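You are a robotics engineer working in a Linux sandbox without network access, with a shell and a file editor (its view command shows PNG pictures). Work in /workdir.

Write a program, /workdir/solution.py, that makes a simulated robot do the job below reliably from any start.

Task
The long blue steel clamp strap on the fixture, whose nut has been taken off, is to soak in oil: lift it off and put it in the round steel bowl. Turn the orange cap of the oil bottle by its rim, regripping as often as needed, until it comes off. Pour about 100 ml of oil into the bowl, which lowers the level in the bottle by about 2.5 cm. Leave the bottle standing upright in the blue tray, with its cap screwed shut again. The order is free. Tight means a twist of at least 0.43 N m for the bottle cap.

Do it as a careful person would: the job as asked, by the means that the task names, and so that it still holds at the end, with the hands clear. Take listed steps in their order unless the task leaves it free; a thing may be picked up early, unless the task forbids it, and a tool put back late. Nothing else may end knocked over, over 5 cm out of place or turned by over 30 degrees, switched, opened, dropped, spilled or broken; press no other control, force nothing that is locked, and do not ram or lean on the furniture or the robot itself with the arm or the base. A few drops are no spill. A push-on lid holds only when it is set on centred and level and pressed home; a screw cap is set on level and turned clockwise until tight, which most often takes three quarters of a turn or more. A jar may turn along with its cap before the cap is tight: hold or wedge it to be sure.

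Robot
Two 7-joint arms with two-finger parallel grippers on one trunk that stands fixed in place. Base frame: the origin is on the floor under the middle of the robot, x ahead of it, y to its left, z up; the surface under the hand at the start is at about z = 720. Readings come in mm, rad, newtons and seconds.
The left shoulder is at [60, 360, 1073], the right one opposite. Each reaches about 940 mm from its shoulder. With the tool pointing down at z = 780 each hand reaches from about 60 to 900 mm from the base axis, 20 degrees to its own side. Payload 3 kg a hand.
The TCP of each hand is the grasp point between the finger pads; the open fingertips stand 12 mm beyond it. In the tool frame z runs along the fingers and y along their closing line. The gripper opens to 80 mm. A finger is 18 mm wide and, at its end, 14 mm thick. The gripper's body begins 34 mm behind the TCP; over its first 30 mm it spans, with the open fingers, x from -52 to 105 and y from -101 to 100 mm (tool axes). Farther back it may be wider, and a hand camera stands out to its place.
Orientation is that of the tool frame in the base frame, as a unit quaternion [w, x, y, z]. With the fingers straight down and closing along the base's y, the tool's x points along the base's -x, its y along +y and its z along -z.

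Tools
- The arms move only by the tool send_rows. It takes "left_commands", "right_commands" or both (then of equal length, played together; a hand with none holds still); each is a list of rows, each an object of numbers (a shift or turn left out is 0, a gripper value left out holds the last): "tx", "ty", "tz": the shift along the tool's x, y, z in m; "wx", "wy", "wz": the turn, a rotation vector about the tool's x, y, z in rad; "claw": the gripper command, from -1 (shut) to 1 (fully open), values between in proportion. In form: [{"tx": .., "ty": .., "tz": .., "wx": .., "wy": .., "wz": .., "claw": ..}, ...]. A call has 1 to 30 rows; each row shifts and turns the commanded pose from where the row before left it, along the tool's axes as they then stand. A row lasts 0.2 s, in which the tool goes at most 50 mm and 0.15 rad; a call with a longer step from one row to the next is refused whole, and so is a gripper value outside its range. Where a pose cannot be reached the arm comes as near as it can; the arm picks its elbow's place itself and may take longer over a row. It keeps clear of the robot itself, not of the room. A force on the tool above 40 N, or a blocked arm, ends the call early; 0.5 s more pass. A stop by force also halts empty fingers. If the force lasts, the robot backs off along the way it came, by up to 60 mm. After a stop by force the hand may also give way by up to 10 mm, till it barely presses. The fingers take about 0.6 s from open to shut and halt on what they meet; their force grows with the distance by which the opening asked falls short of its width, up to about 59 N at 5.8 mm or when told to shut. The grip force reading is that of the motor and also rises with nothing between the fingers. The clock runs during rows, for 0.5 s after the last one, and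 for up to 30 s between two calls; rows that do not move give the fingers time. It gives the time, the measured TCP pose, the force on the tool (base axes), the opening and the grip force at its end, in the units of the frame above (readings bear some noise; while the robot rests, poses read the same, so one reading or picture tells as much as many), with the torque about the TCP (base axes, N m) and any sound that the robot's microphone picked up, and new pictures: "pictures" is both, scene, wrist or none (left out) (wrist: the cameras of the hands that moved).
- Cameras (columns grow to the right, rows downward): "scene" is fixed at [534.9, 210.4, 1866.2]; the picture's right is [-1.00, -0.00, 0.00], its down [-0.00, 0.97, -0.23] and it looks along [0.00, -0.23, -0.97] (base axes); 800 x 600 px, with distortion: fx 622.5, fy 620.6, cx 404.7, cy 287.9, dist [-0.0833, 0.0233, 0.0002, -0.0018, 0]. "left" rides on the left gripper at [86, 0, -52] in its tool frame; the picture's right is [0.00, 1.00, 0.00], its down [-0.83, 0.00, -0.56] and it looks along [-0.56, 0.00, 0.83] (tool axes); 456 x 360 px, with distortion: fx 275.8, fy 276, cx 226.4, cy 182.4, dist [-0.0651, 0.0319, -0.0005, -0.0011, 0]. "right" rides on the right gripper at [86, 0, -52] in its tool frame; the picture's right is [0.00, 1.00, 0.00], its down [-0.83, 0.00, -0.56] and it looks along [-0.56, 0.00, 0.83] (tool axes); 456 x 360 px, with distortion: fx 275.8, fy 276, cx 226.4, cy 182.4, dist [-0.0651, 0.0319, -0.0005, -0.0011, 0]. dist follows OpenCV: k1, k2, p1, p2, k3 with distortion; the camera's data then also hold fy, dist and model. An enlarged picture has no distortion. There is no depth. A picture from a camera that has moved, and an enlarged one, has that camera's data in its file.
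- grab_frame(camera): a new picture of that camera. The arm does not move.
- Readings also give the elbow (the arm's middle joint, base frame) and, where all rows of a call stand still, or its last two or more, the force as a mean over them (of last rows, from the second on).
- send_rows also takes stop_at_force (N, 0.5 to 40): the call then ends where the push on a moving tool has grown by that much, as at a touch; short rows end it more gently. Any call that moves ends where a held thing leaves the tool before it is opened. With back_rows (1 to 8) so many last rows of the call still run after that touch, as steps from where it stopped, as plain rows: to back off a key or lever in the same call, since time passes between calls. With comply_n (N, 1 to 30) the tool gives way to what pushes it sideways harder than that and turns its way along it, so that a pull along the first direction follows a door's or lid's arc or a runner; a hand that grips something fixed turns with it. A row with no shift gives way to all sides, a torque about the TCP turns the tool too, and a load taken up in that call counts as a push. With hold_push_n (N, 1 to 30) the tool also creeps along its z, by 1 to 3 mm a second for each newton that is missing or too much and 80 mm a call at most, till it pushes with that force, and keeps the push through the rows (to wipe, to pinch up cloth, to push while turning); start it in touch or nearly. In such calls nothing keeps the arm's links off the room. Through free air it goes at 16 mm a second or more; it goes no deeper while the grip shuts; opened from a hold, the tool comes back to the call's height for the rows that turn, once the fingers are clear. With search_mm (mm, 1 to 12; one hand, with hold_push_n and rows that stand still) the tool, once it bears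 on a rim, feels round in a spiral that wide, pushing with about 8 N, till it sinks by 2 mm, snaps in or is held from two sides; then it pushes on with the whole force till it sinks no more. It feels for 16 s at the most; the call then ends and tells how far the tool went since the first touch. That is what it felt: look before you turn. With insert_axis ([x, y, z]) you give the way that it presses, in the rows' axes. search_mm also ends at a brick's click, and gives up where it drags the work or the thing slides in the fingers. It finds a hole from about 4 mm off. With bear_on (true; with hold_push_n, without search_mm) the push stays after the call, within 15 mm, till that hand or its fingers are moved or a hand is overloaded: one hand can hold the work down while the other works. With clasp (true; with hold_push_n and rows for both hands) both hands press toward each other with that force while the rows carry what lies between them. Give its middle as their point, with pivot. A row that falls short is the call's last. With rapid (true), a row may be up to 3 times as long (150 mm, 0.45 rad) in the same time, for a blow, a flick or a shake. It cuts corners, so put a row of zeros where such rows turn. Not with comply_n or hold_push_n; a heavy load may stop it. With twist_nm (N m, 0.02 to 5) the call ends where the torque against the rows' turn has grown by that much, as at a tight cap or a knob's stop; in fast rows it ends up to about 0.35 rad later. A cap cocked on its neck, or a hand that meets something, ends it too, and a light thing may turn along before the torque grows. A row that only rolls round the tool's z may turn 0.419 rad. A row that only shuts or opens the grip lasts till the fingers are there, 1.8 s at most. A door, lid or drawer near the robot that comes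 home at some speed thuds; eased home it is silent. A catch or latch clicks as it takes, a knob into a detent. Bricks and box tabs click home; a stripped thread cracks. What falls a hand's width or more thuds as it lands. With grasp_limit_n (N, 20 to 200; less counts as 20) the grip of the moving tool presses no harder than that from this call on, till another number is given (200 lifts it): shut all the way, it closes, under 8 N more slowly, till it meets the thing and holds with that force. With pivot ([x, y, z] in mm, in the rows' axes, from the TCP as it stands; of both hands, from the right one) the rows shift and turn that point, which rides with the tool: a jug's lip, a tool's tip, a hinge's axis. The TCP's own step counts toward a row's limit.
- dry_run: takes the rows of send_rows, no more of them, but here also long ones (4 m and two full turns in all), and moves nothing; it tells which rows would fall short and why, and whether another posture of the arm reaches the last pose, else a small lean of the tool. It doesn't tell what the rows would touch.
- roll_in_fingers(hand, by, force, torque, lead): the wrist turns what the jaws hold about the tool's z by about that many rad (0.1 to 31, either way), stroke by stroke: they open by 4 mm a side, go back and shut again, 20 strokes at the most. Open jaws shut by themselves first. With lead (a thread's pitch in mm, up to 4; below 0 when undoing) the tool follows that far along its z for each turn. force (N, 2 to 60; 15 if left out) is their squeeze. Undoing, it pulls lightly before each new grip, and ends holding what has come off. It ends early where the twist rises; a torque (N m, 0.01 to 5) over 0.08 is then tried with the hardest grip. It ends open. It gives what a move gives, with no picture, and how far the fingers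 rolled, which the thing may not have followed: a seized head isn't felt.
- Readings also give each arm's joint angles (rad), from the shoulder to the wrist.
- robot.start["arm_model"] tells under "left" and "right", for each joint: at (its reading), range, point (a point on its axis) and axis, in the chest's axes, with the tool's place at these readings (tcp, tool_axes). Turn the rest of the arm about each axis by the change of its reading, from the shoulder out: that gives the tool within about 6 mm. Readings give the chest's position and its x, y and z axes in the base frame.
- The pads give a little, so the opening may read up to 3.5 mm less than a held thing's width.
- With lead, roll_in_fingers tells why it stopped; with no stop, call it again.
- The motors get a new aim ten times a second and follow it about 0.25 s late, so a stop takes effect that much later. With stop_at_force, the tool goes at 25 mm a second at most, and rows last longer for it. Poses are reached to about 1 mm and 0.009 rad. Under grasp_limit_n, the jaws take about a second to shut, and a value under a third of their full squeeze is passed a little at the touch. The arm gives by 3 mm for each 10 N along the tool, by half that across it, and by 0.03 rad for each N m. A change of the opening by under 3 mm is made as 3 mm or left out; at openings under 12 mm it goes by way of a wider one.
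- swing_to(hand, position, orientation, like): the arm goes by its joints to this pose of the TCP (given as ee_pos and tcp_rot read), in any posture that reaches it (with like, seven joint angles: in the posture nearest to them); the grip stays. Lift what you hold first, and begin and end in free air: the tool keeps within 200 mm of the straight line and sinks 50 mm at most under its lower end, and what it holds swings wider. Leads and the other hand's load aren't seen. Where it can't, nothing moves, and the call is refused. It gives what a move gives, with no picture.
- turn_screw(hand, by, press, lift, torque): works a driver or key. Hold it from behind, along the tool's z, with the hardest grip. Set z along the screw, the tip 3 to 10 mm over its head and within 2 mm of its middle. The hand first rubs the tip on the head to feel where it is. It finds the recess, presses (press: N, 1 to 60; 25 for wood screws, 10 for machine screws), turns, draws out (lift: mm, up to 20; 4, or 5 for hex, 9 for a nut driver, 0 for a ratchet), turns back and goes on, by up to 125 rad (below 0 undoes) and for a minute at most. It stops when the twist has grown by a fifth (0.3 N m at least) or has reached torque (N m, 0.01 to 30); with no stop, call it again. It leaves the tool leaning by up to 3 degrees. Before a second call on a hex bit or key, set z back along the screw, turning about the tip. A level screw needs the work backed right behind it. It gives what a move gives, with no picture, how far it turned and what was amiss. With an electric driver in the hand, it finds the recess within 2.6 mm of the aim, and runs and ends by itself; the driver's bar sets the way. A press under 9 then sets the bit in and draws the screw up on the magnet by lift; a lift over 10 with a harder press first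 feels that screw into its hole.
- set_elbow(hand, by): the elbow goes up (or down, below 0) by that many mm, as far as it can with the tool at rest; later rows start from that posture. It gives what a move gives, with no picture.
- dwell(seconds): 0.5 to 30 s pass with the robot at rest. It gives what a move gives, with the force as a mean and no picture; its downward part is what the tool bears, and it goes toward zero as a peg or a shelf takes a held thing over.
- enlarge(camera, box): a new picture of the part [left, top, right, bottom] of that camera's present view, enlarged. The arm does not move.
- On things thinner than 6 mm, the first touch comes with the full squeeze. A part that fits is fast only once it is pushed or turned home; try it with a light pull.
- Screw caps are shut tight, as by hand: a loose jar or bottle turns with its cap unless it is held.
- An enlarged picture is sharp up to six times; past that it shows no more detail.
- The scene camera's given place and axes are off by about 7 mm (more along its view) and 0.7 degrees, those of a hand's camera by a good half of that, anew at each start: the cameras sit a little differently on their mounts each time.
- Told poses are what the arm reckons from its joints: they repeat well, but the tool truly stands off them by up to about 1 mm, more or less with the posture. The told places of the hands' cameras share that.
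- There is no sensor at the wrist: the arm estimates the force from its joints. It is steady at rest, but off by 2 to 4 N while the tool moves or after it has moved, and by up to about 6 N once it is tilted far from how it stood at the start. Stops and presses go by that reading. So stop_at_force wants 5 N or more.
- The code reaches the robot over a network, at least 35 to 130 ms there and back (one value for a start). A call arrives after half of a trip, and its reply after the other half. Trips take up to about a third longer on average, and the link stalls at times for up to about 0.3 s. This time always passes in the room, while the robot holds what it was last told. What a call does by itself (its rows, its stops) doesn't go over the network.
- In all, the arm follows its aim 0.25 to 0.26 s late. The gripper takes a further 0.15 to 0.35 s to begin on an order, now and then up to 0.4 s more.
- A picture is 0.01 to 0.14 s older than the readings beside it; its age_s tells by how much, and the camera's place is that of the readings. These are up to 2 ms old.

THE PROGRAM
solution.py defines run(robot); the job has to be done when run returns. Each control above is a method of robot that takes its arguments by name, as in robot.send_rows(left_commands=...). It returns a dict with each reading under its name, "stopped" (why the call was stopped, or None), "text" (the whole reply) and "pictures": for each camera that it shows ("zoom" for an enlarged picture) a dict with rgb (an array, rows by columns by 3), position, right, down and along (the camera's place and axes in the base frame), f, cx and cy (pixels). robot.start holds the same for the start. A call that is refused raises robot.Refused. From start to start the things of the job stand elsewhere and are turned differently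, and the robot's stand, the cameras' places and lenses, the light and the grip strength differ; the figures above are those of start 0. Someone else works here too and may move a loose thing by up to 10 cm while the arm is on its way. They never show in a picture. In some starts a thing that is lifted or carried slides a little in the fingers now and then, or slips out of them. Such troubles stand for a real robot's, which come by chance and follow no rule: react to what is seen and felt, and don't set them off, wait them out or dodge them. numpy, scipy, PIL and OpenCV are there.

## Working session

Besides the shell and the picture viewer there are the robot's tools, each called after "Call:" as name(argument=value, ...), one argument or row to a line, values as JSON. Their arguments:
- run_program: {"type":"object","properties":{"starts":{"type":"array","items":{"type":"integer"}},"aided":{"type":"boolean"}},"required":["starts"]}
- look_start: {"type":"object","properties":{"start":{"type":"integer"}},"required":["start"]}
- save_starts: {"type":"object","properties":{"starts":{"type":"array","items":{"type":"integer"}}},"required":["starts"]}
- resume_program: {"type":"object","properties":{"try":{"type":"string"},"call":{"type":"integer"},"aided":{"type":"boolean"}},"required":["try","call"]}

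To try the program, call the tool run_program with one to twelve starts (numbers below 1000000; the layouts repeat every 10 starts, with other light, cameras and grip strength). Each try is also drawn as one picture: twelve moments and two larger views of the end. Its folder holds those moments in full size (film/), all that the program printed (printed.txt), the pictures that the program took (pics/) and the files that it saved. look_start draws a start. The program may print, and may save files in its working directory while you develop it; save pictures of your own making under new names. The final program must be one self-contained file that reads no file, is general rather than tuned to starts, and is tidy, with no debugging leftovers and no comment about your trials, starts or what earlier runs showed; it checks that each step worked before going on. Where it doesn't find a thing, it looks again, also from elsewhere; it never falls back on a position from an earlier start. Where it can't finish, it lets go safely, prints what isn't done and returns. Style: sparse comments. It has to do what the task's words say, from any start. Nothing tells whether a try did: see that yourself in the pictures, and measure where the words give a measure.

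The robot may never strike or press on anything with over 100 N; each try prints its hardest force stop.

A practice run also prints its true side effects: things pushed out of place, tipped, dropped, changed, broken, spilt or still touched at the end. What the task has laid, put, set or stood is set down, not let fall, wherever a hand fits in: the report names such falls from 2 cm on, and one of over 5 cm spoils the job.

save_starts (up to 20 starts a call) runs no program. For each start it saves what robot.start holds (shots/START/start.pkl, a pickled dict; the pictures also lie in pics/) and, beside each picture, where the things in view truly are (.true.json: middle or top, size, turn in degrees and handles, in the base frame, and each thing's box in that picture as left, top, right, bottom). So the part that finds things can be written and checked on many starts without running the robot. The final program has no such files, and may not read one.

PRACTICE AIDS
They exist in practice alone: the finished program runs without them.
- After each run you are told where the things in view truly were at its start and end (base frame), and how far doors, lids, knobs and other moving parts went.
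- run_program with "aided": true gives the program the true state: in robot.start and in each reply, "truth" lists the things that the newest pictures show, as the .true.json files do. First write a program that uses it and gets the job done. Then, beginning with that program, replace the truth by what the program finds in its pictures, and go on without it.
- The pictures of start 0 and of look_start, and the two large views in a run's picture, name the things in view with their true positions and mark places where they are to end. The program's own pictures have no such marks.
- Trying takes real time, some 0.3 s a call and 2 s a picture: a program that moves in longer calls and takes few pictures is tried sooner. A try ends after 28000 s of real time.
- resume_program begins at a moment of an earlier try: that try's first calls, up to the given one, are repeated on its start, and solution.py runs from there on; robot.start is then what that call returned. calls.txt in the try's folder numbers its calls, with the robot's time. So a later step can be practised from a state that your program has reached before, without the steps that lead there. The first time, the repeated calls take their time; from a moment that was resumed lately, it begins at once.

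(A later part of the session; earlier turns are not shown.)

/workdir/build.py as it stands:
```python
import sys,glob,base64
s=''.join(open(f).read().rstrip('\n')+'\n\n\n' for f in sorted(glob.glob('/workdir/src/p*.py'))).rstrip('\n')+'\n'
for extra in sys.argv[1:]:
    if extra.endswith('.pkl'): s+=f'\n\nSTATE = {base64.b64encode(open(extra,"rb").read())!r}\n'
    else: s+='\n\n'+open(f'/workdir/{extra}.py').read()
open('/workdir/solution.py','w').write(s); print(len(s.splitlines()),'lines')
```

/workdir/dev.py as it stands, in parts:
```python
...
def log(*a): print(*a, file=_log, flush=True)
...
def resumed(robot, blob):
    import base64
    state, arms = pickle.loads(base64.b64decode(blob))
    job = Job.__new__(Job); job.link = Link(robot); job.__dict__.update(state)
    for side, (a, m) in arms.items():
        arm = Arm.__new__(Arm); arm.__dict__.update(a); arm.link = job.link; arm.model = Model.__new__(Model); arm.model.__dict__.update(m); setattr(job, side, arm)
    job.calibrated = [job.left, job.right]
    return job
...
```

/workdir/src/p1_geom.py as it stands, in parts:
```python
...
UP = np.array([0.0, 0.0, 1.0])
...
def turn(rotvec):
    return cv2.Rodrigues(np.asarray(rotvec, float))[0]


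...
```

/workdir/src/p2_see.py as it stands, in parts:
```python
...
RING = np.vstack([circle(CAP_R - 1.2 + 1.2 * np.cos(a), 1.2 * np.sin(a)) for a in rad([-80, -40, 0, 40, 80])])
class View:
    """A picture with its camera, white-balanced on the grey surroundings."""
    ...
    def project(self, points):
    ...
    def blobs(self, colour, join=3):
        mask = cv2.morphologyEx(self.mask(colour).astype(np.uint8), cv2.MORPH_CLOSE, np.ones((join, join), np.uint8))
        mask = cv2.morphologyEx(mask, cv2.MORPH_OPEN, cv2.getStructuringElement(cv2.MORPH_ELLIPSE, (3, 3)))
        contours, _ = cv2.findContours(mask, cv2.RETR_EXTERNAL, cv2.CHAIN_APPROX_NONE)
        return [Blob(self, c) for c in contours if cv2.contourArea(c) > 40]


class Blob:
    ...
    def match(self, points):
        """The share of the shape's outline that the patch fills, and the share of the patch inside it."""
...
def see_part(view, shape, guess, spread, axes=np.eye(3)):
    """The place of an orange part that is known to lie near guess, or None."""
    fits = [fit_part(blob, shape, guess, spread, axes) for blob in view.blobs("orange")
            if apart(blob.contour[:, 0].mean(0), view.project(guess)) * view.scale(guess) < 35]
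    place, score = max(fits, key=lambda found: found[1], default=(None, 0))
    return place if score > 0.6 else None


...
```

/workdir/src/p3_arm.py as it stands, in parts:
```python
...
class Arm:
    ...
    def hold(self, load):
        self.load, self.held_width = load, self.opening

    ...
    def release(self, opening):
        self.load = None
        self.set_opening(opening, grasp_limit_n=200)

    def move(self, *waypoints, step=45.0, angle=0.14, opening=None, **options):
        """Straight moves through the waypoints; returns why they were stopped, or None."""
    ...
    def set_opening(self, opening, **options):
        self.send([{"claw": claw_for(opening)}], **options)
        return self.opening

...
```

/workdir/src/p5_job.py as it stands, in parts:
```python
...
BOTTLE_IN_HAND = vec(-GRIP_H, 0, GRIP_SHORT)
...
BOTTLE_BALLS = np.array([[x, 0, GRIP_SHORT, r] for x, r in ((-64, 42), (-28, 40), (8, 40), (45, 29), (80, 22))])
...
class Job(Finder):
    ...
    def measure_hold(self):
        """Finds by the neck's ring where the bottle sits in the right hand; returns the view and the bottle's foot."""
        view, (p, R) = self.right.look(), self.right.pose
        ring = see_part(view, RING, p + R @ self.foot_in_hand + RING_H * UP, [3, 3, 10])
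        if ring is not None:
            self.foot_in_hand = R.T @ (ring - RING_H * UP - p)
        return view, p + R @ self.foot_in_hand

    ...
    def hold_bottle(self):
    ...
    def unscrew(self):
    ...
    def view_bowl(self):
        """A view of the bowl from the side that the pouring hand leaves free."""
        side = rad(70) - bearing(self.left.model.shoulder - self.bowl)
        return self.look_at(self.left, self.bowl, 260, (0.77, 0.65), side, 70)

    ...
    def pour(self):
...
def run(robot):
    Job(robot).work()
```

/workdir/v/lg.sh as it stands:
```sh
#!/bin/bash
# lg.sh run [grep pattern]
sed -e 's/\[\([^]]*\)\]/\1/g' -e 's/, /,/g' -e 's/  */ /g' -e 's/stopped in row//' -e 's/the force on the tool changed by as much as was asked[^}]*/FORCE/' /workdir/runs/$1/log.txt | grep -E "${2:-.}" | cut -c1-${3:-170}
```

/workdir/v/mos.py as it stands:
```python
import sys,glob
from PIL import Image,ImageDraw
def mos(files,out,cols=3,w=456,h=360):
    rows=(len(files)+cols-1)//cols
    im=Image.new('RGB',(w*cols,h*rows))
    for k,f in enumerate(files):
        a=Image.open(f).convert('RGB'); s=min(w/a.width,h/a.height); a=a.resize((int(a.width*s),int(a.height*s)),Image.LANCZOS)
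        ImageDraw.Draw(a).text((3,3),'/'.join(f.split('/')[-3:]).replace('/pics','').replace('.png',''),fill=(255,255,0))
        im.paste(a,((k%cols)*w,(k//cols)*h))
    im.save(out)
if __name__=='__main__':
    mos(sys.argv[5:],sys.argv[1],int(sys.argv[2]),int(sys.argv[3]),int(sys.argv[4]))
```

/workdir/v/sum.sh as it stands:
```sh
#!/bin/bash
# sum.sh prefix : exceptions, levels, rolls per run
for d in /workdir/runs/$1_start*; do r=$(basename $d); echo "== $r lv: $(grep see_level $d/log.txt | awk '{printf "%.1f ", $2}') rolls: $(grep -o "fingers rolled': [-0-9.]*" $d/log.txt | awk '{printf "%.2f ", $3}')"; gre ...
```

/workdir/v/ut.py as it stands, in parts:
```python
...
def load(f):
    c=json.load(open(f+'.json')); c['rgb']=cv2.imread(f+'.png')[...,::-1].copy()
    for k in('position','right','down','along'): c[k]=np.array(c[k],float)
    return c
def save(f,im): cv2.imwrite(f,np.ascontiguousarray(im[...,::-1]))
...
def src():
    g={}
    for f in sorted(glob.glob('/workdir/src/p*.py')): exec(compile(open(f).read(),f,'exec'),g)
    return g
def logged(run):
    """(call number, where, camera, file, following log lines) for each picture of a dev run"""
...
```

Call:
run_program(
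  starts=[20,27,28,30,31,32,33,34,35,36,37,39],
  aided=true,
)

```text
start 20: the program ran to its end; ended at 479 s after 232 calls; force stops 0; side effects: rinse tub was pushed out of place; picture: runs/015_start20/film.png
truly, at the start (base frame, mm): long stop strap middle [839.0, 120.0, 950.0], turned -79.0 degrees; rinse bowl middle [426.0, 147.0, 760.0], turned 173.0 degrees; way oil bottle middle [404.0, -33.0, 814.0], turned 90.0 degrees; nut tray top [340.0, -175.0, 724.0], turned -34.0 degrees; front left clamp stud middle [845.0, 88.0, 948.0], turned -79.0 degrees; bottle cap middle [404.0, -33.0, 903.0], turned 90.0 degrees; front right flange nut middle [942.0, -403.0, 971.0], turned -79.0 degrees; tyre mould segment middle [1019.0, -132.0, 1006.0], turned -79.0 degrees
truly, at the end (base frame, mm): long stop strap middle [408.0, 214.0, 734.0], turned 173.0 degrees; rinse bowl middle [412.0, 218.0, 760.0], turned -174.0 degrees; way oil bottle middle [337.0, -180.0, 818.0], turned 119.0 degrees; nut tray top [340.0, -175.0, 724.0], turned -34.0 degrees

start 27: the program ran to its end; ended at 325 s after 129 calls; force stops 0; side effects: none; picture: runs/015_start27/film.png
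truly, at the start (base frame, mm): long stop strap middle [839.0, 20.0, 950.0], turned -79.0 degrees; rinse bowl middle [382.0, 255.0, 760.0], turned -148.0 degrees; way oil bottle middle [457.0, -127.0, 814.0], turned -11.0 degrees; nut tray top [396.0, -382.0, 724.0], turned 157.0 degrees; bottle cap middle [457.0, -127.0, 903.0], turned -11.0 degrees
truly, at the end (base frame, mm): rinse bowl middle [382.0, 255.0, 760.0], turned -148.0 degrees; way oil bottle middle [394.0, -383.0, 818.0], turned -14.0 degrees; nut tray top [396.0, -382.0, 724.0], turned 157.0 degrees; bottle cap middle [394.0, -383.0, 907.0], turned 52.0 degrees

start 28: the program ran to its end; ended at 324 s after 120 calls; force stops 0; side effects: none; picture: runs/015_start28/film.png
truly, at the start (base frame, mm): long stop strap middle [839.0, 70.0, 950.0], turned -79.0 degrees; rinse bowl middle [307.0, 270.0, 760.0], turned -19.0 degrees; way oil bottle middle [249.0, -17.0, 814.0], turned -162.0 degrees; nut tray top [280.0, -254.0, 724.0], turned 179.0 degrees; bottle cap middle [249.0, -17.0, 903.0], turned -162.0 degrees; front left clamp stud middle [845.0, 38.0, 948.0], turned -79.0 degrees; chip brush middle [566.0, -220.0, 728.0], turned -98.0 degrees; spanner middle [427.0, -200.0, 725.0], turned -78.0 degrees; ball-nose milling tool middle [675.0, 104.0, 750.0], turned 8.0 degrees
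truly, at the end (base frame, mm): rinse bowl middle [307.0, 270.0, 760.0], turned -19.0 degrees; way oil bottle middle [278.0, -257.0, 818.0], turned -149.0 degrees; nut tray top [280.0, -254.0, 724.0], turned 179.0 degrees; bottle cap middle [278.0, -257.0, 907.0], turned -60.0 degrees

start 30: the program ran to its end; ended at 319 s after 128 calls; force stops 0; side effects: none; picture: runs/015_start30/film.png
truly, at the start (base frame, mm): long stop strap middle [839.0, 120.0, 950.0], turned -79.0 degrees; rinse bowl middle [426.0, 147.0, 760.0], turned 173.0 degrees; way oil bottle middle [404.0, -33.0, 814.0], turned 90.0 degrees; nut tray top [340.0, -175.0, 724.0], turned -34.0 degrees; bottle cap middle [404.0, -33.0, 903.0], turned 90.0 degrees; spanner middle [503.0, -150.0, 725.0], turned -78.0 degrees
truly, at the end (base frame, mm): long stop strap middle [422.0, 146.0, 734.0], turned 140.0 degrees; rinse bowl middle [426.0, 147.0, 760.0], turned 173.0 degrees; way oil bottle middle [341.0, -179.0, 818.0], turned 90.0 degrees; nut tray top [340.0, -175.0, 724.0], turned -34.0 degrees

start 31: the program ran to its end; ended at 559 s after 231 calls; force stops 0; side effects: none; picture: runs/015_start31/film.png
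truly, at the start (base frame, mm): long stop strap middle [839.0, 120.0, 950.0], turned -79.0 degrees; rinse bowl middle [302.0, 174.0, 760.0], turned 22.0 degrees; way oil bottle middle [308.0, -84.0, 814.0], turned 53.0 degrees; nut tray top [304.0, -245.0, 724.0], turned -86.0 degrees; bottle cap middle [308.0, -84.0, 903.0], turned 53.0 degrees; front left clamp stud middle [845.0, 88.0, 948.0], turned -79.0 degrees; chip brush middle [577.0, -170.0, 728.0], turned -98.0 degrees; spanner middle [437.0, -150.0, 725.0], turned -78.0 degrees
truly, at the end (base frame, mm): rinse bowl middle [302.0, 174.0, 760.0], turned 22.0 degrees; way oil bottle middle [307.0, -249.0, 818.0], turned 30.0 degrees; nut tray top [304.0, -245.0, 724.0], turned -86.0 degrees; bottle cap middle [307.0, -249.0, 907.0], turned -64.0 degrees
Not done: pouring the oil, as the oil's level could not be read.

start 32: the program ran to its end; ended at 314 s after 119 calls; force stops 0; side effects: none; picture: runs/015_start32/film.png
truly, at the start (base frame, mm): long stop strap middle [939.0, 270.0, 950.0], turned -79.0 degrees; rinse bowl middle [482.0, 356.0, 760.0], turned 121.0 degrees; way oil bottle middle [421.0, 41.0, 814.0], turned -163.0 degrees; nut tray top [394.0, -267.0, 724.0], turned 155.0 degrees; bottle cap middle [421.0, 41.0, 903.0], turned -163.0 degrees
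truly, at the end (base frame, mm): long stop strap middle [478.0, 352.0, 734.0], turned -160.0 degrees; rinse bowl middle [479.0, 354.0, 760.0], turned 121.0 degrees; way oil bottle middle [394.0, -269.0, 818.0], turned -164.0 degrees; nut tray top [394.0, -267.0, 724.0], turned 155.0 degrees; bottle cap middle [394.0, -269.0, 907.0], turned 101.0 degrees

start 33: the program ran to its end; ended at 335 s after 129 calls; force stops 0; side effects: none; picture: runs/015_start33/film.png
truly, at the start (base frame, mm): long stop strap middle [839.0, 20.0, 950.0], turned -79.0 degrees; rinse bowl middle [311.0, 8.0, 760.0], turned 173.0 degrees; way oil bottle middle [366.0, -226.0, 814.0], turned 68.0 degrees; nut tray top [361.0, -627.0, 724.0], turned 176.0 degrees; bottle cap middle [366.0, -226.0, 903.0], turned 68.0 degrees
truly, at the end (base frame, mm): long stop strap middle [306.0, 6.0, 734.0], turned 160.0 degrees; rinse bowl middle [311.0, 8.0, 760.0], turned 173.0 degrees; way oil bottle middle [359.0, -630.0, 818.0], turned 69.0 degrees; nut tray top [361.0, -627.0, 724.0], turned 177.0 degrees; bottle cap middle [359.0, -630.0, 907.0], turned 107.0 degrees; hardware tray middle [361.0, -627.0, 735.0], turned 177.0 degrees

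start 34: the program ran to its end; ended at 364 s after 143 calls; force stops 0; side effects: none; picture: runs/015_start34/film.png
truly, at the start (base frame, mm): long stop strap middle [839.0, 120.0, 950.0], turned -79.0 degrees; rinse bowl middle [461.0, 163.0, 760.0], turned 71.0 degrees; way oil bottle middle [253.0, 98.0, 814.0], turned -133.0 degrees; nut tray top [411.0, -406.0, 724.0], turned 108.0 degrees; bottle cap middle [253.0, 98.0, 903.0], turned -133.0 degrees; chip brush middle [557.0, -170.0, 728.0], turned -98.0 degrees; front left clamp stud middle [845.0, 88.0, 948.0], turned -79.0 degrees
truly, at the end (base frame, mm): long stop strap middle [460.0, 168.0, 734.0], turned 140.0 degrees; rinse bowl middle [460.0, 164.0, 760.0], turned 71.0 degrees; way oil bottle middle [410.0, -408.0, 818.0], turned -146.0 degrees; nut tray top [411.0, -406.0, 724.0], turned 108.0 degrees; bottle cap middle [410.0, -408.0, 907.0], turned -73.0 degrees

start 35: the program ran to its end; ended at 345 s after 126 calls; force stops 0; side effects: none; picture: runs/015_start35/film.png
truly, at the start (base frame, mm): long stop strap middle [839.0, 20.0, 950.0], turned -79.0 degrees; rinse bowl middle [388.0, 211.0, 760.0], turned 25.0 degrees; way oil bottle middle [346.0, -95.0, 814.0], turned 155.0 degrees; bottle cap middle [346.0, -95.0, 903.0], turned 155.0 degrees; front left clamp stud middle [845.0, -12.0, 948.0], turned -79.0 degrees; spanner middle [560.0, -180.0, 725.0], turned -78.0 degrees
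truly, at the end (base frame, mm): long stop strap middle [384.0, 210.0, 734.0], turned 160.0 degrees; rinse bowl middle [388.0, 211.0, 760.0], turned 25.0 degrees; way oil bottle middle [406.0, -339.0, 818.0], turned 135.0 degrees; nut tray top [407.0, -336.0, 724.0], turned 22.0 degrees; bottle cap middle [406.0, -339.0, 907.0], turned 45.0 degrees

start 36: the program ran to its end; ended at 347 s after 127 calls; force stops 0; side effects: none; picture: runs/015_start36/film.png
truly, at the start (base frame, mm): long stop strap middle [839.0, 70.0, 950.0], turned -79.0 degrees; rinse bowl middle [343.0, 35.0, 760.0], turned -146.0 degrees; way oil bottle middle [299.0, -250.0, 814.0], turned 143.0 degrees; nut tray top [287.0, -673.0, 724.0], turned 154.0 degrees; bottle cap middle [299.0, -250.0, 903.0], turned 143.0 degrees
truly, at the end (base frame, mm): long stop strap middle [338.0, 35.0, 734.0], turned -180.0 degrees; rinse bowl middle [342.0, 35.0, 760.0], turned -146.0 degrees; way oil bottle middle [286.0, -672.0, 818.0], turned 129.0 degrees; nut tray top [287.0, -673.0, 724.0], turned 154.0 degrees; bottle cap middle [286.0, -672.0, 907.0], turned -155.0 degrees; hardware tray middle [287.0, -673.0, 735.0], turned 154.0 degrees

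start 37: the program ran to its end; ended at 323 s after 127 calls; force stops 0; side effects: none; picture: runs/015_start37/film.png
truly, at the start (base frame, mm): long stop strap middle [839.0, 20.0, 950.0], turned -79.0 degrees; rinse bowl middle [382.0, 255.0, 760.0], turned -148.0 degrees; way oil bottle middle [457.0, -127.0, 814.0], turned -11.0 degrees; nut tray top [396.0, -382.0, 724.0], turned 157.0 degrees; bottle cap middle [457.0, -127.0, 903.0], turned -11.0 degrees; front left clamp stud middle [845.0, -12.0, 948.0], turned -79.0 degrees
truly, at the end (base frame, mm): long stop strap middle [379.0, 253.0, 734.0], turned -140.0 degrees; rinse bowl middle [382.0, 255.0, 760.0], turned -148.0 degrees; way oil bottle middle [395.0, -386.0, 818.0], turned -13.0 degrees; nut tray top [396.0, -382.0, 724.0], turned 157.0 degrees; bottle cap middle [395.0, -386.0, 907.0], turned 30.0 degrees

start 39: the program ran to its end; ended at 330 s after 129 calls; force stops 0; side effects: none; picture: runs/015_start39/film.png
truly, at the start (base frame, mm): long stop strap middle [839.0, 120.0, 950.0], turned -79.0 degrees; rinse bowl middle [322.0, 109.0, 760.0], turned 170.0 degrees; way oil bottle middle [321.0, -121.0, 814.0], turned 31.0 degrees; nut tray top [351.0, -352.0, 724.0], turned -140.0 degrees; front left clamp stud middle [845.0, 88.0, 948.0], turned -79.0 degrees; bottle cap middle [321.0, -121.0, 903.0], turned 31.0 degrees; ball-nose milling tool middle [675.0, 154.0, 750.0], turned 8.0 degrees
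truly, at the end (base frame, mm): rinse bowl middle [322.0, 109.0, 760.0], turned 170.0 degrees; way oil bottle middle [354.0, -357.0, 818.0], turned -3.0 degrees; nut tray top [351.0, -352.0, 724.0], turned -140.0 degrees; bottle cap middle [354.0, -357.0, 907.0], turned -115.0 degrees
```

```bash
cd /workdir && v/sum.sh 015
```

```text
== 015_start20 lv: 76.8 76.2 73.7 73.3 73.3 72.8 73.5 73.5 73.6 73.5 75.8 75.7 77.8 77.8 94.9 94.9 74.7 74.7 71.8 71.8 69.8 69.8  rolls: -5.58 4.22 0.02 
      6 !! 72 Again the bottle met something else than its place
      1 !! 155 Again the bottle was not where it had been seen
== 015_start27 lv: 94.9 94.9 76.2 76.1 71.3 71.5 69.9 69.9  rolls: -6.11 4.59 0.02 
== 015_start28 lv: 86.8 86.9 66.7 66.7 62.8 62.8  rolls: -4.89 4.28 0.02 
== 015_start30 lv: 74.8 74.8 52.0 52.0 49.8 49.9  rolls: -5.41 4.64 0.04 
== 015_start31 lv: 94.4 94.4 93.2 93.2 93.2 93.2 93.0 93.0 92.5 92.5 92.2 92.2 92.5 92.4 72.4 72.3 77.1 77.0 74.4 74.4  rolls: -7.68 4.43 0.04 
      4 !! 68 Again the bowl was not where it had been seen
      1 !! 118 Again the bottle was not where it had been seen
      1 !! 135 Again the bowl was not where it had been seen
      1 !! 165 Again the oil's level could not be read
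      1 !! 175 Again the bowl was not where it had been seen
      1 !! 198 Again the oil's level could not be read
== 015_start32 lv: 85.6 85.6 68.3 68.2 61.3 61.3  rolls: -5.76 4.29 0.04 
== 015_start33 lv: 79.7 79.7 64.1 64.0 57.5 57.6 54.5 54.5  rolls: -5.93 4.59 0.04 
== 015_start34 lv: 80.9 81.0 64.4 64.5 57.2 57.4  rolls: -6.46 4.57 0.02 
      1 !! 27 Slipped the left hand lost what it held
== 015_start35 lv: 98.7 98.7 81.6 81.6 76.4 76.5 74.4 74.4  rolls: -5.24 4.28 0.02 
== 015_start36 lv: 95.8 95.7 79.4 79.4 72.4 72.4 70.6 70.6  rolls: -5.93 4.50 0.02 
== 015_start37 lv: 86.2 86.2 69.2 69.3 62.8 62.9 62.0 62.0  rolls: -6.11 4.22 0.04 
== 015_start39 lv: 95.4 95.4 75.9 75.9 72.8 72.8 70.8 70.8  rolls: -4.89 4.28 0.04 
```

View /workdir/runs/015_start20/film.png

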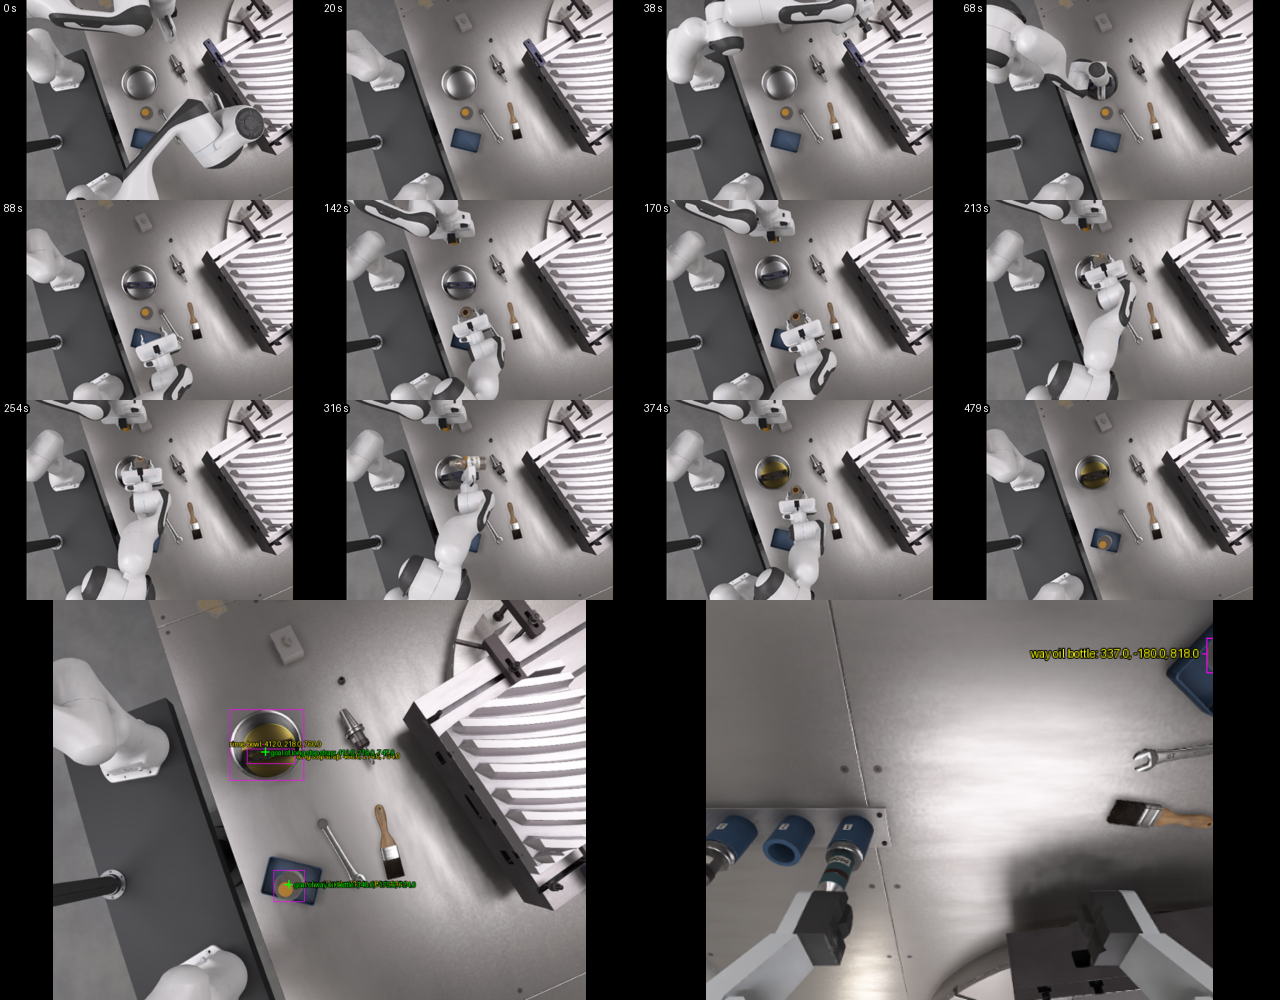

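```bash
cd /workdir && f(){ v/lg.sh $1 '' 140 | awk -v a=$2 -v b=$3 '$1+0>=a && $1+0<=b {s=1} $1+0>b {s=0} s' | grep -v PIC | sed -e 's/np.float64//; s/array//' | awk '!/see_part/ || !seen[$0]++'; }; f 015_start20 59 74; echo; f 015_start34 24 42; echo; v/lg.sh 015_start31 'rate_bowl|TRUE bowl|!!|tip -?[0-9]' | sed -e 's/np.float64//; s/array//' | tail -32
```

```text
59 143 pour>measure_bowl>view_bowl>look_at>go send l 479.4,292.4,1038.2 o 34.4 F -2,1,-3 
 TRUE cap 479,292,1034 -110.0 16
 rate_bowl ((427.,150.,801.),(0.63))
61 145 pour>lift_bottle send r 403.5,-38.9,830.0 o 73.0 F 5,1,-4 
 TRUE bottle 404,-34,826 91.0 0
62 147 pour>lift_bottle send r 403.3,-38.7,917.8 o 73.2 F 6,0,-4 
 TRUE bottle 404,-34,883 91.0 1
63 152 pour>to_bowl>go send r 518.3,144.6,920.7 o 73.2 F 8,-2,-2 
 TRUE strap 408,213,734 174.0 0
 TRUE bowl 412,217,760 -174.0 0
 TRUE bottle 519,144,886 92.0 11
64 155 pour>oil_left dwel r 518.3,144.6,920.6 o 73.2 F 8,-2,-2 
 see_part 516.6 154.9 967.6
 see_level 76.79460947942549
 see_part 516.7 155.9 966.8
 see_level 76.2463143914558
67 160 pour>oil_left>rest_bottle>hover_bottle>go send r 404.2,-44.5,944.5 o 73.2 F 7,0,-3 
 TRUE bottle 404,-45,910 91.0 10
 see_part 403.6 -33. 990.1
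69 162 pour>oil_left>rest_bottle>stand_bottle send r 403.2,-44.4,889.7 o 73.2 F 6,0,-3 
 TRUE bottle 403,-45,855 92.0 11
70 165 pour>oil_left>rest_bottle>stand_bottle send r 403.2,-44.1,852.5 o 73.2 F 6,1,-2 {'stopped': " 12 (right hand): FORCE}
 TRUE bottle 403,-45,817 92.0 11
71 166 pour>oil_left>rest_bottle>stand_bottle send r 403.2,-45.0,852.4 o 73.2 F 5,1,-1 {'stopped': " 3 (right hand): FORCE}
72 168 pour>oil_left>rest_bottle>stand_bottle send r 402.1,-44.4,944.6 o 73.2 F 6,0,-5 
 TRUE bottle 402,-45,910 91.0 11
!! 72 Again the bottle met something else than its place
73 170 pour>hover_bottle>go send r 448.5,-89.1,944.4 o 73.2 F 7,1,-3 
 TRUE bottle 449,-90,910 91.0 11
74 170 pour>measure_bowl>view_bowl>look_at>go send l 480.0,295.9,1037.8 o 34.4 F -1,1,-2 
 TRUE cap 479,295,1034 -110.0 16

24 45 soak_strap>lift_strap send l 833.0,145.1,959.4 o 80.1 F 1,0,2 
25 46 soak_strap>lift_strap send l 832.9,145.4,959.0 o 80.1 F 2,-1,1 
26 48 soak_strap>lift_strap send l 833.1,145.8,959.0 o 37.8 F 2,-2,0 
27 50 soak_strap>lift_strap send l 832.8,145.5,981.7 o 27.6 F 1,-1,0 {'stopped': ' 6 (left hand): the held thing left the tool; the commande
 TRUE strap 832,119,950 -73.0 0
!! 27 Slipped the left hand lost what it held
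28 51 after_slip send l 832.8,145.5,981.5 o 80.1 F 1,-1,0 
29 54 after_slip dwel r 372.0,-575.6,1148.6 o 80.1 F 0,-1,2 
30 56 after_slip send l 825.5,179.8,1054.6 o 80.1 F 1,-1,0 
31 58 after_slip send l 825.8,179.4,1113.7 o 80.1 F 1,0,-1 
32 61 soak_strap>park>go send l 373.4,574.9,1150.3 o 80.1 F 1,-1,0 
 see_strap 850.4 141. 949.9 -73.4
34 66 soak_strap>lift_strap>go send l 826.1,220.9,1077.0 o 80.1 F -1,1,1 
 see_strap 831.9 119. 949.7 -72.6
!! 35 Again the strap was not where it had been seen
36 67 soak_strap>lift_strap>go send l 806.5,200.0,1076.6 o 80.1 F 1,0,0 
 see_strap 831.4 119.3 949.3 -72.8
38 68 soak_strap>lift_strap send l 816.4,167.4,995.2 o 80.1 F 0,0,2 
39 71 soak_strap>lift_strap send l 824.0,143.9,959.5 o 80.1 F 1,0,2 
40 72 soak_strap>lift_strap send l 824.0,144.5,959.6 o 80.1 F 0,0,1 
41 73 soak_strap>lift_strap send l 824.0,144.4,959.5 o 37.8 F 2,-1,1 
42 76 soak_strap>lift_strap send l 824.5,144.3,1016.1 o 37.8 F 0,2,-10 
 TRUE strap 833,119,1007 -73.0 0
 TRUE stud 843,88,948 -78.0 0

 rate_bowl ((306.,175.,801.),(0.73))
 tip -1.0,365.718,70.0 foot -97.8 -0. 6.2 flow 0.0100
 rate_bowl ((369., 49.,801.),(0.2))
!! 68 Again the bowl was not where it had been seen
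 rate_bowl ((306.,176.,801.),(0.72))
 tip -1.0,360.645,66.449 foot -98.3 0.5 8.3 flow 0.0100
 rate_bowl ((375., 71.,801.),(0.18))
!! 78 Again the bowl was not where it had been seen
 rate_bowl ((306.,175.,801.),(0.73))
 tip -1.0,360.777,66.541 foot -98.4 0.8 8. flow 0.0100
 rate_bowl ((376., 69.,801.),(0.17))
!! 88 Again the bowl was not where it had been seen
 rate_bowl ((306.,175.,801.),(0.72))
 tip -1.0,359.891,65.921 foot -98.4 -0.8 8.6 flow 0.0100
 rate_bowl ((378., 58.,801.),(0.18))
!! 98 Again the bowl was not where it had been seen
 rate_bowl ((306.,175.,801.),(0.72))
!! 118 Again the bottle was not where it had been seen
 rate_bowl ((306.,175.,801.),(0.72))
 tip -1.0,356.803,63.76 foot -104.6 -0.8 6.4 flow 0.0100
 rate_bowl ((369., 44.,801.),(0.2))
!! 135 Again the bowl was not where it had been seen
 rate_bowl ((306.,175.,801.),(0.73))
 tip -1.0,357.802,64.459 foot -104.4 -0.2 6.1 flow 0.0100
 rate_bowl ((306.,175.,801.),(0.24))
!! 165 Again the oil's level could not be read
 rate_bowl ((306.,175.,801.),(0.71))
 tip -1.0,296.151,30.433 foot -98.5 -0.9 4.6 flow 0.0092
 rate_bowl ((380., 68.,801.),(0.15))
!! 175 Again the bowl was not where it had been seen
 rate_bowl ((305.,175.,801.),(0.71))
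!! 198 Again the oil's level could not be read
```

```bash
cd /workdir && cat > v/part.sh <<'E'
#!/bin/bash
/workdir/v/lg.sh $1 '' ${5:-130} | awk -v a=$2 -v b=$3 '$1+0>=a && $1+0<=b {s=1} $1+0>b {s=0} s' | grep -v PIC | sed -e 's/np.float64//; s/array//' | awk '!/see_part/ || !seen[$0]++' | grep -E "${4:-.}"
E
chmod +x v/part.sh; v/part.sh 015_start31 99 200 'TRUE bottle|see_part|see_level|see_ring|!!|oil_left dwel|lift_bottle|tip ' | sed -e 's/ o .*//' | uniq | cut -c1-90; python3 - <<'E'
import sys; sys.path.insert(0,'v')
from ut import *
L=logged('015_start31')
fs=[x[3]+'.png' for x in L if x[1]=='pour>tip'][:1]+[x[3]+'.png' for x in L if 'view_bowl' in x[1]][:1]
L=logged('015_start20')
fs+=[x[3]+'.png' for x in L if 'measure_hold' in x[1]][:4]
import subprocess
subprocess.run(['python3','v/mos.py','/tmp/m.png','3','456','360']+fs)
E
```

```text
99 248 pour>tip send r 372.4,234.4,919.8
 TRUE bottle 366,241,912 60.0 2
 TRUE bottle 311,-86,911 60.0 1
 TRUE bottle 366,242,906 60.0 1
104 263 pour>oil_left dwel r 372.9,235.1,919.1
 see_part 366.5 241. 982.2
 see_level 92.50936667841582
 see_part 366.5 240.9 982.3
 see_level 92.54723429043763
 TRUE bottle 308,-85,915 59.0 1
 see_part 308.3 -85.6 991.6
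 TRUE bottle 309,-86,858 60.0 1
 TRUE bottle 309,-85,815 60.0 1
 TRUE bottle 310,-87,814 59.0 0
 see_ring None
 see_ring 312.2 -85.7 890.5
!! 118 Again the bottle was not where it had been seen
 see_ring 311.4 -88.3 890.5
 see_ring 311.1 -88.2 890.6
128 301 pour>lift_bottle send r 314.7,-92.3,830.0
 TRUE bottle 310,-87,827 59.0 0
129 303 pour>lift_bottle send r 315.1,-92.3,918.4
 TRUE bottle 310,-87,915 59.0 0
 TRUE bottle 367,241,909 60.0 1
131 312 pour>oil_left dwel r 372.5,236.0,919.3
 see_part 367.4 240.2 985.2
 see_level 92.21902054061658
 see_part 367.3 240.3 985.2
 see_level 92.18255290220522
 tip -1.0,356.803,63.76 foot -104.6 -0.8 6.4 flow 0.0100
134 316 pour>tip send r 373.7,234.7,919.0
 TRUE bottle 376,247,917 91.0 75
!! 135 Again the bowl was not where it had been seen
136 321 pour>tip send r 372.7,234.8,919.8
 TRUE bottle 368,240,910 60.0 1
 TRUE bottle 308,-85,916 60.0 2
 TRUE bottle 378,219,918 45.0 1
141 334 pour>oil_left dwel r 381.9,212.0,927.5
 see_part 378.5 217.6 993.7
 see_level 92.46633279262016
 see_part 378.4 217.7 993.7
 see_level 92.43453533397837
 tip -1.0,357.802,64.459 foot -104.4 -0.2 6.1 flow 0.0100
144 338 pour>tip send r 380.1,213.0,926.5
 TRUE bottle 389,227,923 77.0 76
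146 340 pour>tip send r 380.8,212.0,925.7
 TRUE bottle 390,226,925 102.0 85
147 348 pour>tip dwel r 380.7,212.1,925.8
148 353 pour>tip send r 380.6,212.7,925.7
 TRUE bottle 377,219,912 45.0 2
149 356 pour>oil_left dwel r 380.6,212.7,925.8
 see_part 376. 218.9 987.7
 see_level 72.44251468403834
 see_part 375.9 218.9 987.7
 see_level 72.27836752721957
 TRUE bottle 310,-85,916 60.0 2
 see_part 310.1 -84.4 992.4
 TRUE bottle 309,-87,858 60.0 2
 TRUE bottle 309,-87,815 60.0 2
 TRUE bottle 311,-89,814 60.0 0
 see_ring 312.4 -90.2 890.5
 see_ring 312.5 -90.4 890.6
!! 165 Again the oil's level could not be read
168 383 pour>lift_bottle send r 316.0,-93.9,829.6
 TRUE bottle 311,-89,826 60.0 0
169 385 pour>lift_bottle send r 315.6,-93.9,917.3
 TRUE bottle 311,-89,913 60.0 0
 TRUE bottle 368,241,916 60.0 0
171 394 pour>oil_left dwel r 373.5,235.3,919.9
 see_part 369.5 237.9 991.9
 see_level 77.05031582726824
 see_part 369.6 237.9 991.9
 see_level 77.02511571867713
 tip -1.0,296.151,30.433 foot -98.5 -0.9 4.6 flow 0.0092
174 398 pour>tip send r 373.6,235.6,920.1
 TRUE bottle 372,243,920 99.0 79
!! 175 Again the bowl was not where it had been seen
176 403 pour>tip send r 372.7,234.9,918.9
 TRUE bottle 368,240,915 59.0 1
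 TRUE bottle 309,-84,906 60.0 1
 TRUE bottle 368,240,906 60.0 1
181 418 pour>oil_left dwel r 372.6,234.7,919.3
 see_part 368. 238.6 981.3
 see_level 74.36935276795181
 see_part 368.1 238.6 981.3
 see_level 74.3852399623791
 TRUE bottle 308,-85,915 60.0 1
 see_part 308. -85.7 991.2
 TRUE bottle 309,-86,859 60.0 1
 TRUE bottle 309,-86,815 60.0 1
 TRUE bottle 312,-88,814 60.0 0
 see_ring 313.2 -89. 890.4
 see_ring 313.2 -89.5 890.6
!! 198 Again the oil's level could not be read
 see_part 311.8 -90.7 890.1
```

View /tmp/m.png

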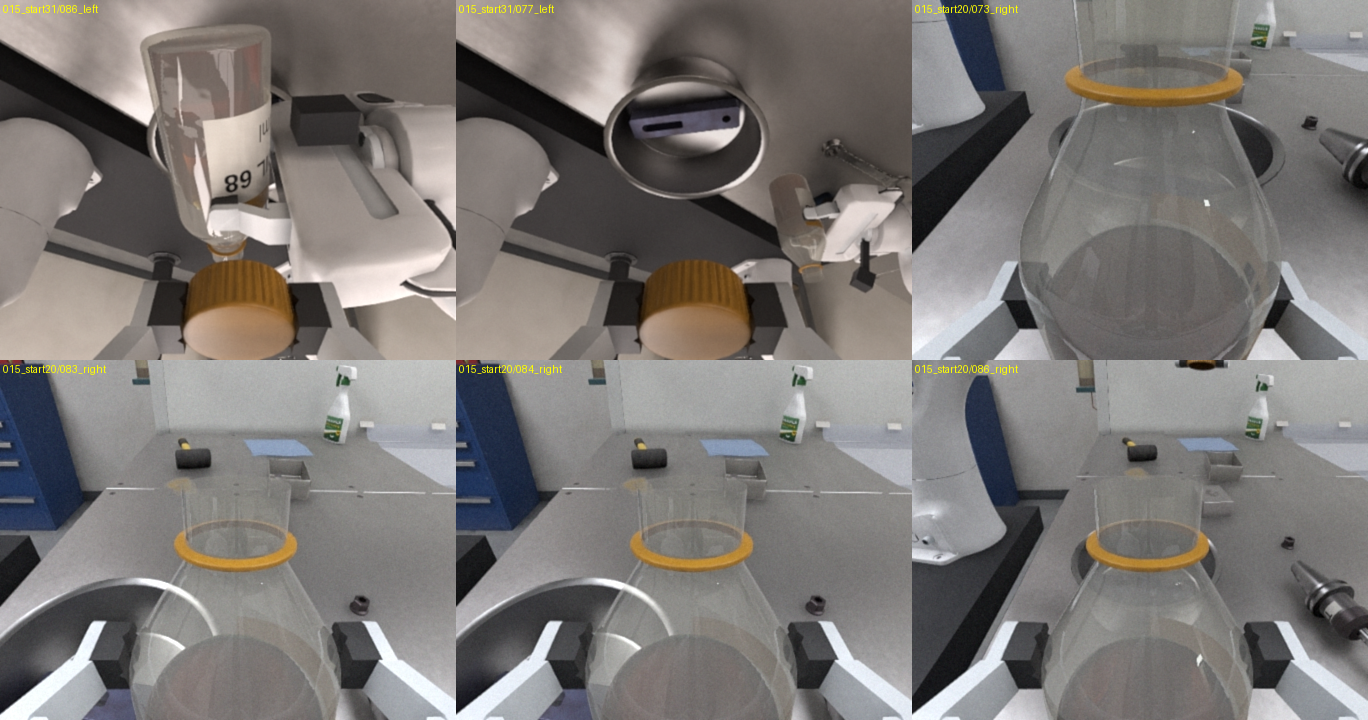

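```bash
cd /workdir && cat > v/holds.py <<'E'
# in-hand pictures with the true bottle and the TCP
import sys,re,pickle; sys.path.insert(0,'v')
from ut import *
def holds(run):
    L=open(f'/workdir/runs/{run}/log.txt').read().split('\n'); P={x[0]:x for x in logged(run)}; out=[]; tb=None; tcp=None
    st=sorted(glob.glob(f'/workdir/runs/{run}/state_*pour.pkl')); err=pickle.load(open(st[0],'rb'))[1]['right'][0]['mount_error']
    for l in L:
        m=re.match(r'\s+TRUE bottle \[(.*)\] (\S+) (\S+)',l)
        if m: tb=np.array(eval(m[1])+(int(m[3]),),float)
        m=re.match(r'\d+ \d+ \S+ \w+ r \[(.*?)\]',l)
        if m: tcp=np.array(eval(m[1]))
        m=re.match(r'(\d+) (\S*measure_hold) PIC right',l)
        if m: out.append((int(m[1]),m[2],P[int(m[1])][3],tb,tcp,err))
    return out
E
cat > v/t_ring.py <<'E'
import sys; sys.path.insert(0,'v')
from holds import *
g=src(); globals().update(g); np.set_printoptions(precision=1,suppress=True,linewidth=200)
class A: pass
ims=[]
for run,calls in (('015_start31',(66,132,150,172,182)),('015_start20',(65,68)),('015_start39',None)):
    H=holds(run)
    for n,w,f,tb,tcp,err in [h for h in H if h[0] in calls] if calls else H[-1:]:
        a=A(); a.mount_error=err; v=View(load(f),a); true=tb[:3]+76.5*UP
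        r=see_part(v,RING,true,[5,5,10]); print(run,n,'err',r-true,'tilt',tb[3])
        im=np.clip(v.rgb,0,255).astype(np.uint8); S=2; im=cv2.resize(im,None,fx=S,fy=S)
        for b in v.blobs('orange'):
            for p in b.contour[:,0]: im[p[1]*S,p[0]*S]=(0,0,255)
        cv2.polylines(im,[cv2.convexHull((v.project(RING+r)*S).astype(np.int32))],True,(0,255,0),1)
        c=(v.project(r)*S).astype(int); y=max(c[1]-110,0); ims.append(im[y:y+220,220:700])
save('/tmp/m.png',np.vstack([np.hstack(ims[i:i+2]) for i in range(0,8,2)]))
E
python3 v/t_ring.py
```

```text
015_start31 66 err [ 1.5 -2.2 -0.4] tilt 0.0
015_start31 132 err [ 0.4 -0.8 -0.3] tilt 1.0
015_start31 150 err [-1.1 -0.1 -0.8] tilt 2.0
015_start31 172 err [ 1.5 -3.1 -0.6] tilt 0.0
015_start31 182 err [ 0.  -1.3 -1.2] tilt 1.0Traceback (most recent call last):
  File "/workdir/v/t_ring.py", line 10, in <module>
    r=see_part(v,RING,true,[5,5,10]); print(run,n,'err',r-true,'tilt',tb[3])
                                                        ~^~~~~
TypeError: unsupported operand type(s) for -: 'NoneType' and 'float'
```

View /tmp/m.png

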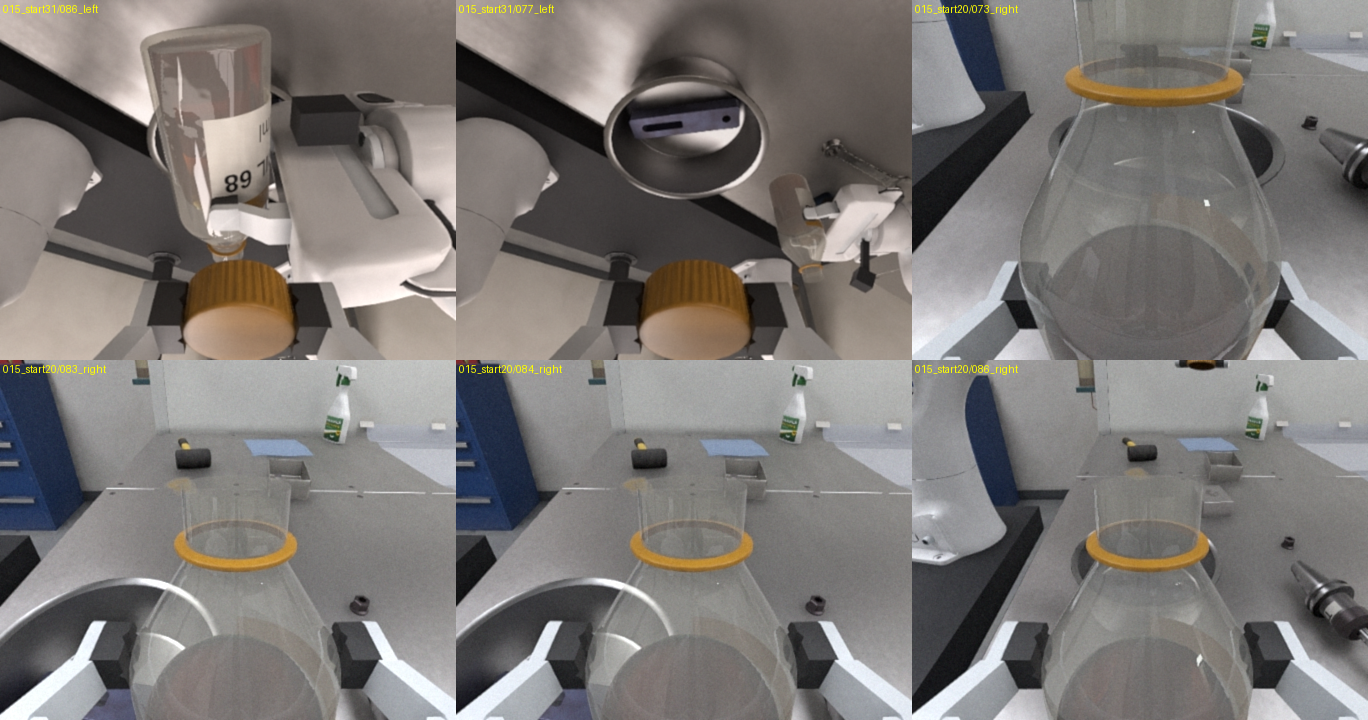

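```bash
cd /workdir
ls runs/015_start39/*.pkl; cat > e1.py <<'E'
def run(robot):
    job = resumed(robot, STATE); arm = job.right
    job.hold_bottle()
    def series():
        p, R = arm.pose
        arm.release(80)
        for up, pitch in ((0, 0), (6, 0), (12, 0), (20, 0), (32, 0), (32, 0.17), (45, 0), (60, 0), (20, -0.12)):
            arm.move((p + up * UP - (10 * R[:, 2] if pitch else 0), R @ turn([0, pitch, 0])), step=10.0)
            job.measure_hold()
        arm.move((p, R), step=10.0); arm.set_opening(0); arm.hold(BOTTLE_BALLS); job.foot_in_hand = BOTTLE_IN_HAND
    series()
    job.unscrew()
    job.view_bowl()
    series()
E
python3 build.py dev runs/015_start39/state_*_open_bottle.pkl e1
```

```text
runs/015_start39/state_0_survey.pkl
runs/015_start39/state_113_empty_left_hand.pkl
runs/015_start39/state_113_put_away.pkl
runs/015_start39/state_128_empty_right_hand.pkl
runs/015_start39/state_128_lambda.pkl
runs/015_start39/state_18_soak_strap.pkl
runs/015_start39/state_40_empty_left_hand.pkl
runs/015_start39/state_40_open_bottle.pkl
runs/015_start39/state_58_pour.pkl
runs/015_start39/state_91_close_bottle.pkl
1480 lines
```

Call:
resume_program(
  try="015_start39",
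  call=40,
  aided=true,
)

```text
start 39: the program ran to its end; ended at 177 s after 63 calls; force stops 0; side effects: way oil is still touched; way oil/cap is still touched; picture: runs/016_start39/film.png
truly, at the start (base frame, mm): long stop strap middle [839.0, 120.0, 950.0], turned -79.0 degrees; rinse bowl middle [322.0, 109.0, 760.0], turned 170.0 degrees; way oil bottle middle [321.0, -121.0, 814.0], turned 31.0 degrees; nut tray top [351.0, -352.0, 724.0], turned -140.0 degrees; front left clamp stud middle [845.0, 88.0, 948.0], turned -79.0 degrees; bottle cap middle [321.0, -121.0, 903.0], turned 31.0 degrees; ball-nose milling tool middle [675.0, 154.0, 750.0], turned 8.0 degrees
truly, at the end (base frame, mm): long stop strap middle [319.0, 110.0, 734.0], turned 140.0 degrees; rinse bowl middle [322.0, 109.0, 760.0], turned 170.0 degrees; way oil bottle middle [321.0, -121.0, 814.0], turned 31.0 degrees; bottle cap middle [377.0, 252.0, 1034.0], turned 161.0 degrees; hardware tray middle [351.0, -352.0, 735.0], turned -140.0 degrees; spanner middle [560.0, -327.0, 725.0], turned -78.0 degrees; ball-nose milling tool middle [675.0, 154.0, 750.0], turned 8.0 degrees; aluminium test block middle [580.0, 520.0, 740.0], turned -85.0 degrees; chip brush middle [700.0, -347.0, 728.0], turned -98.0 degrees
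```

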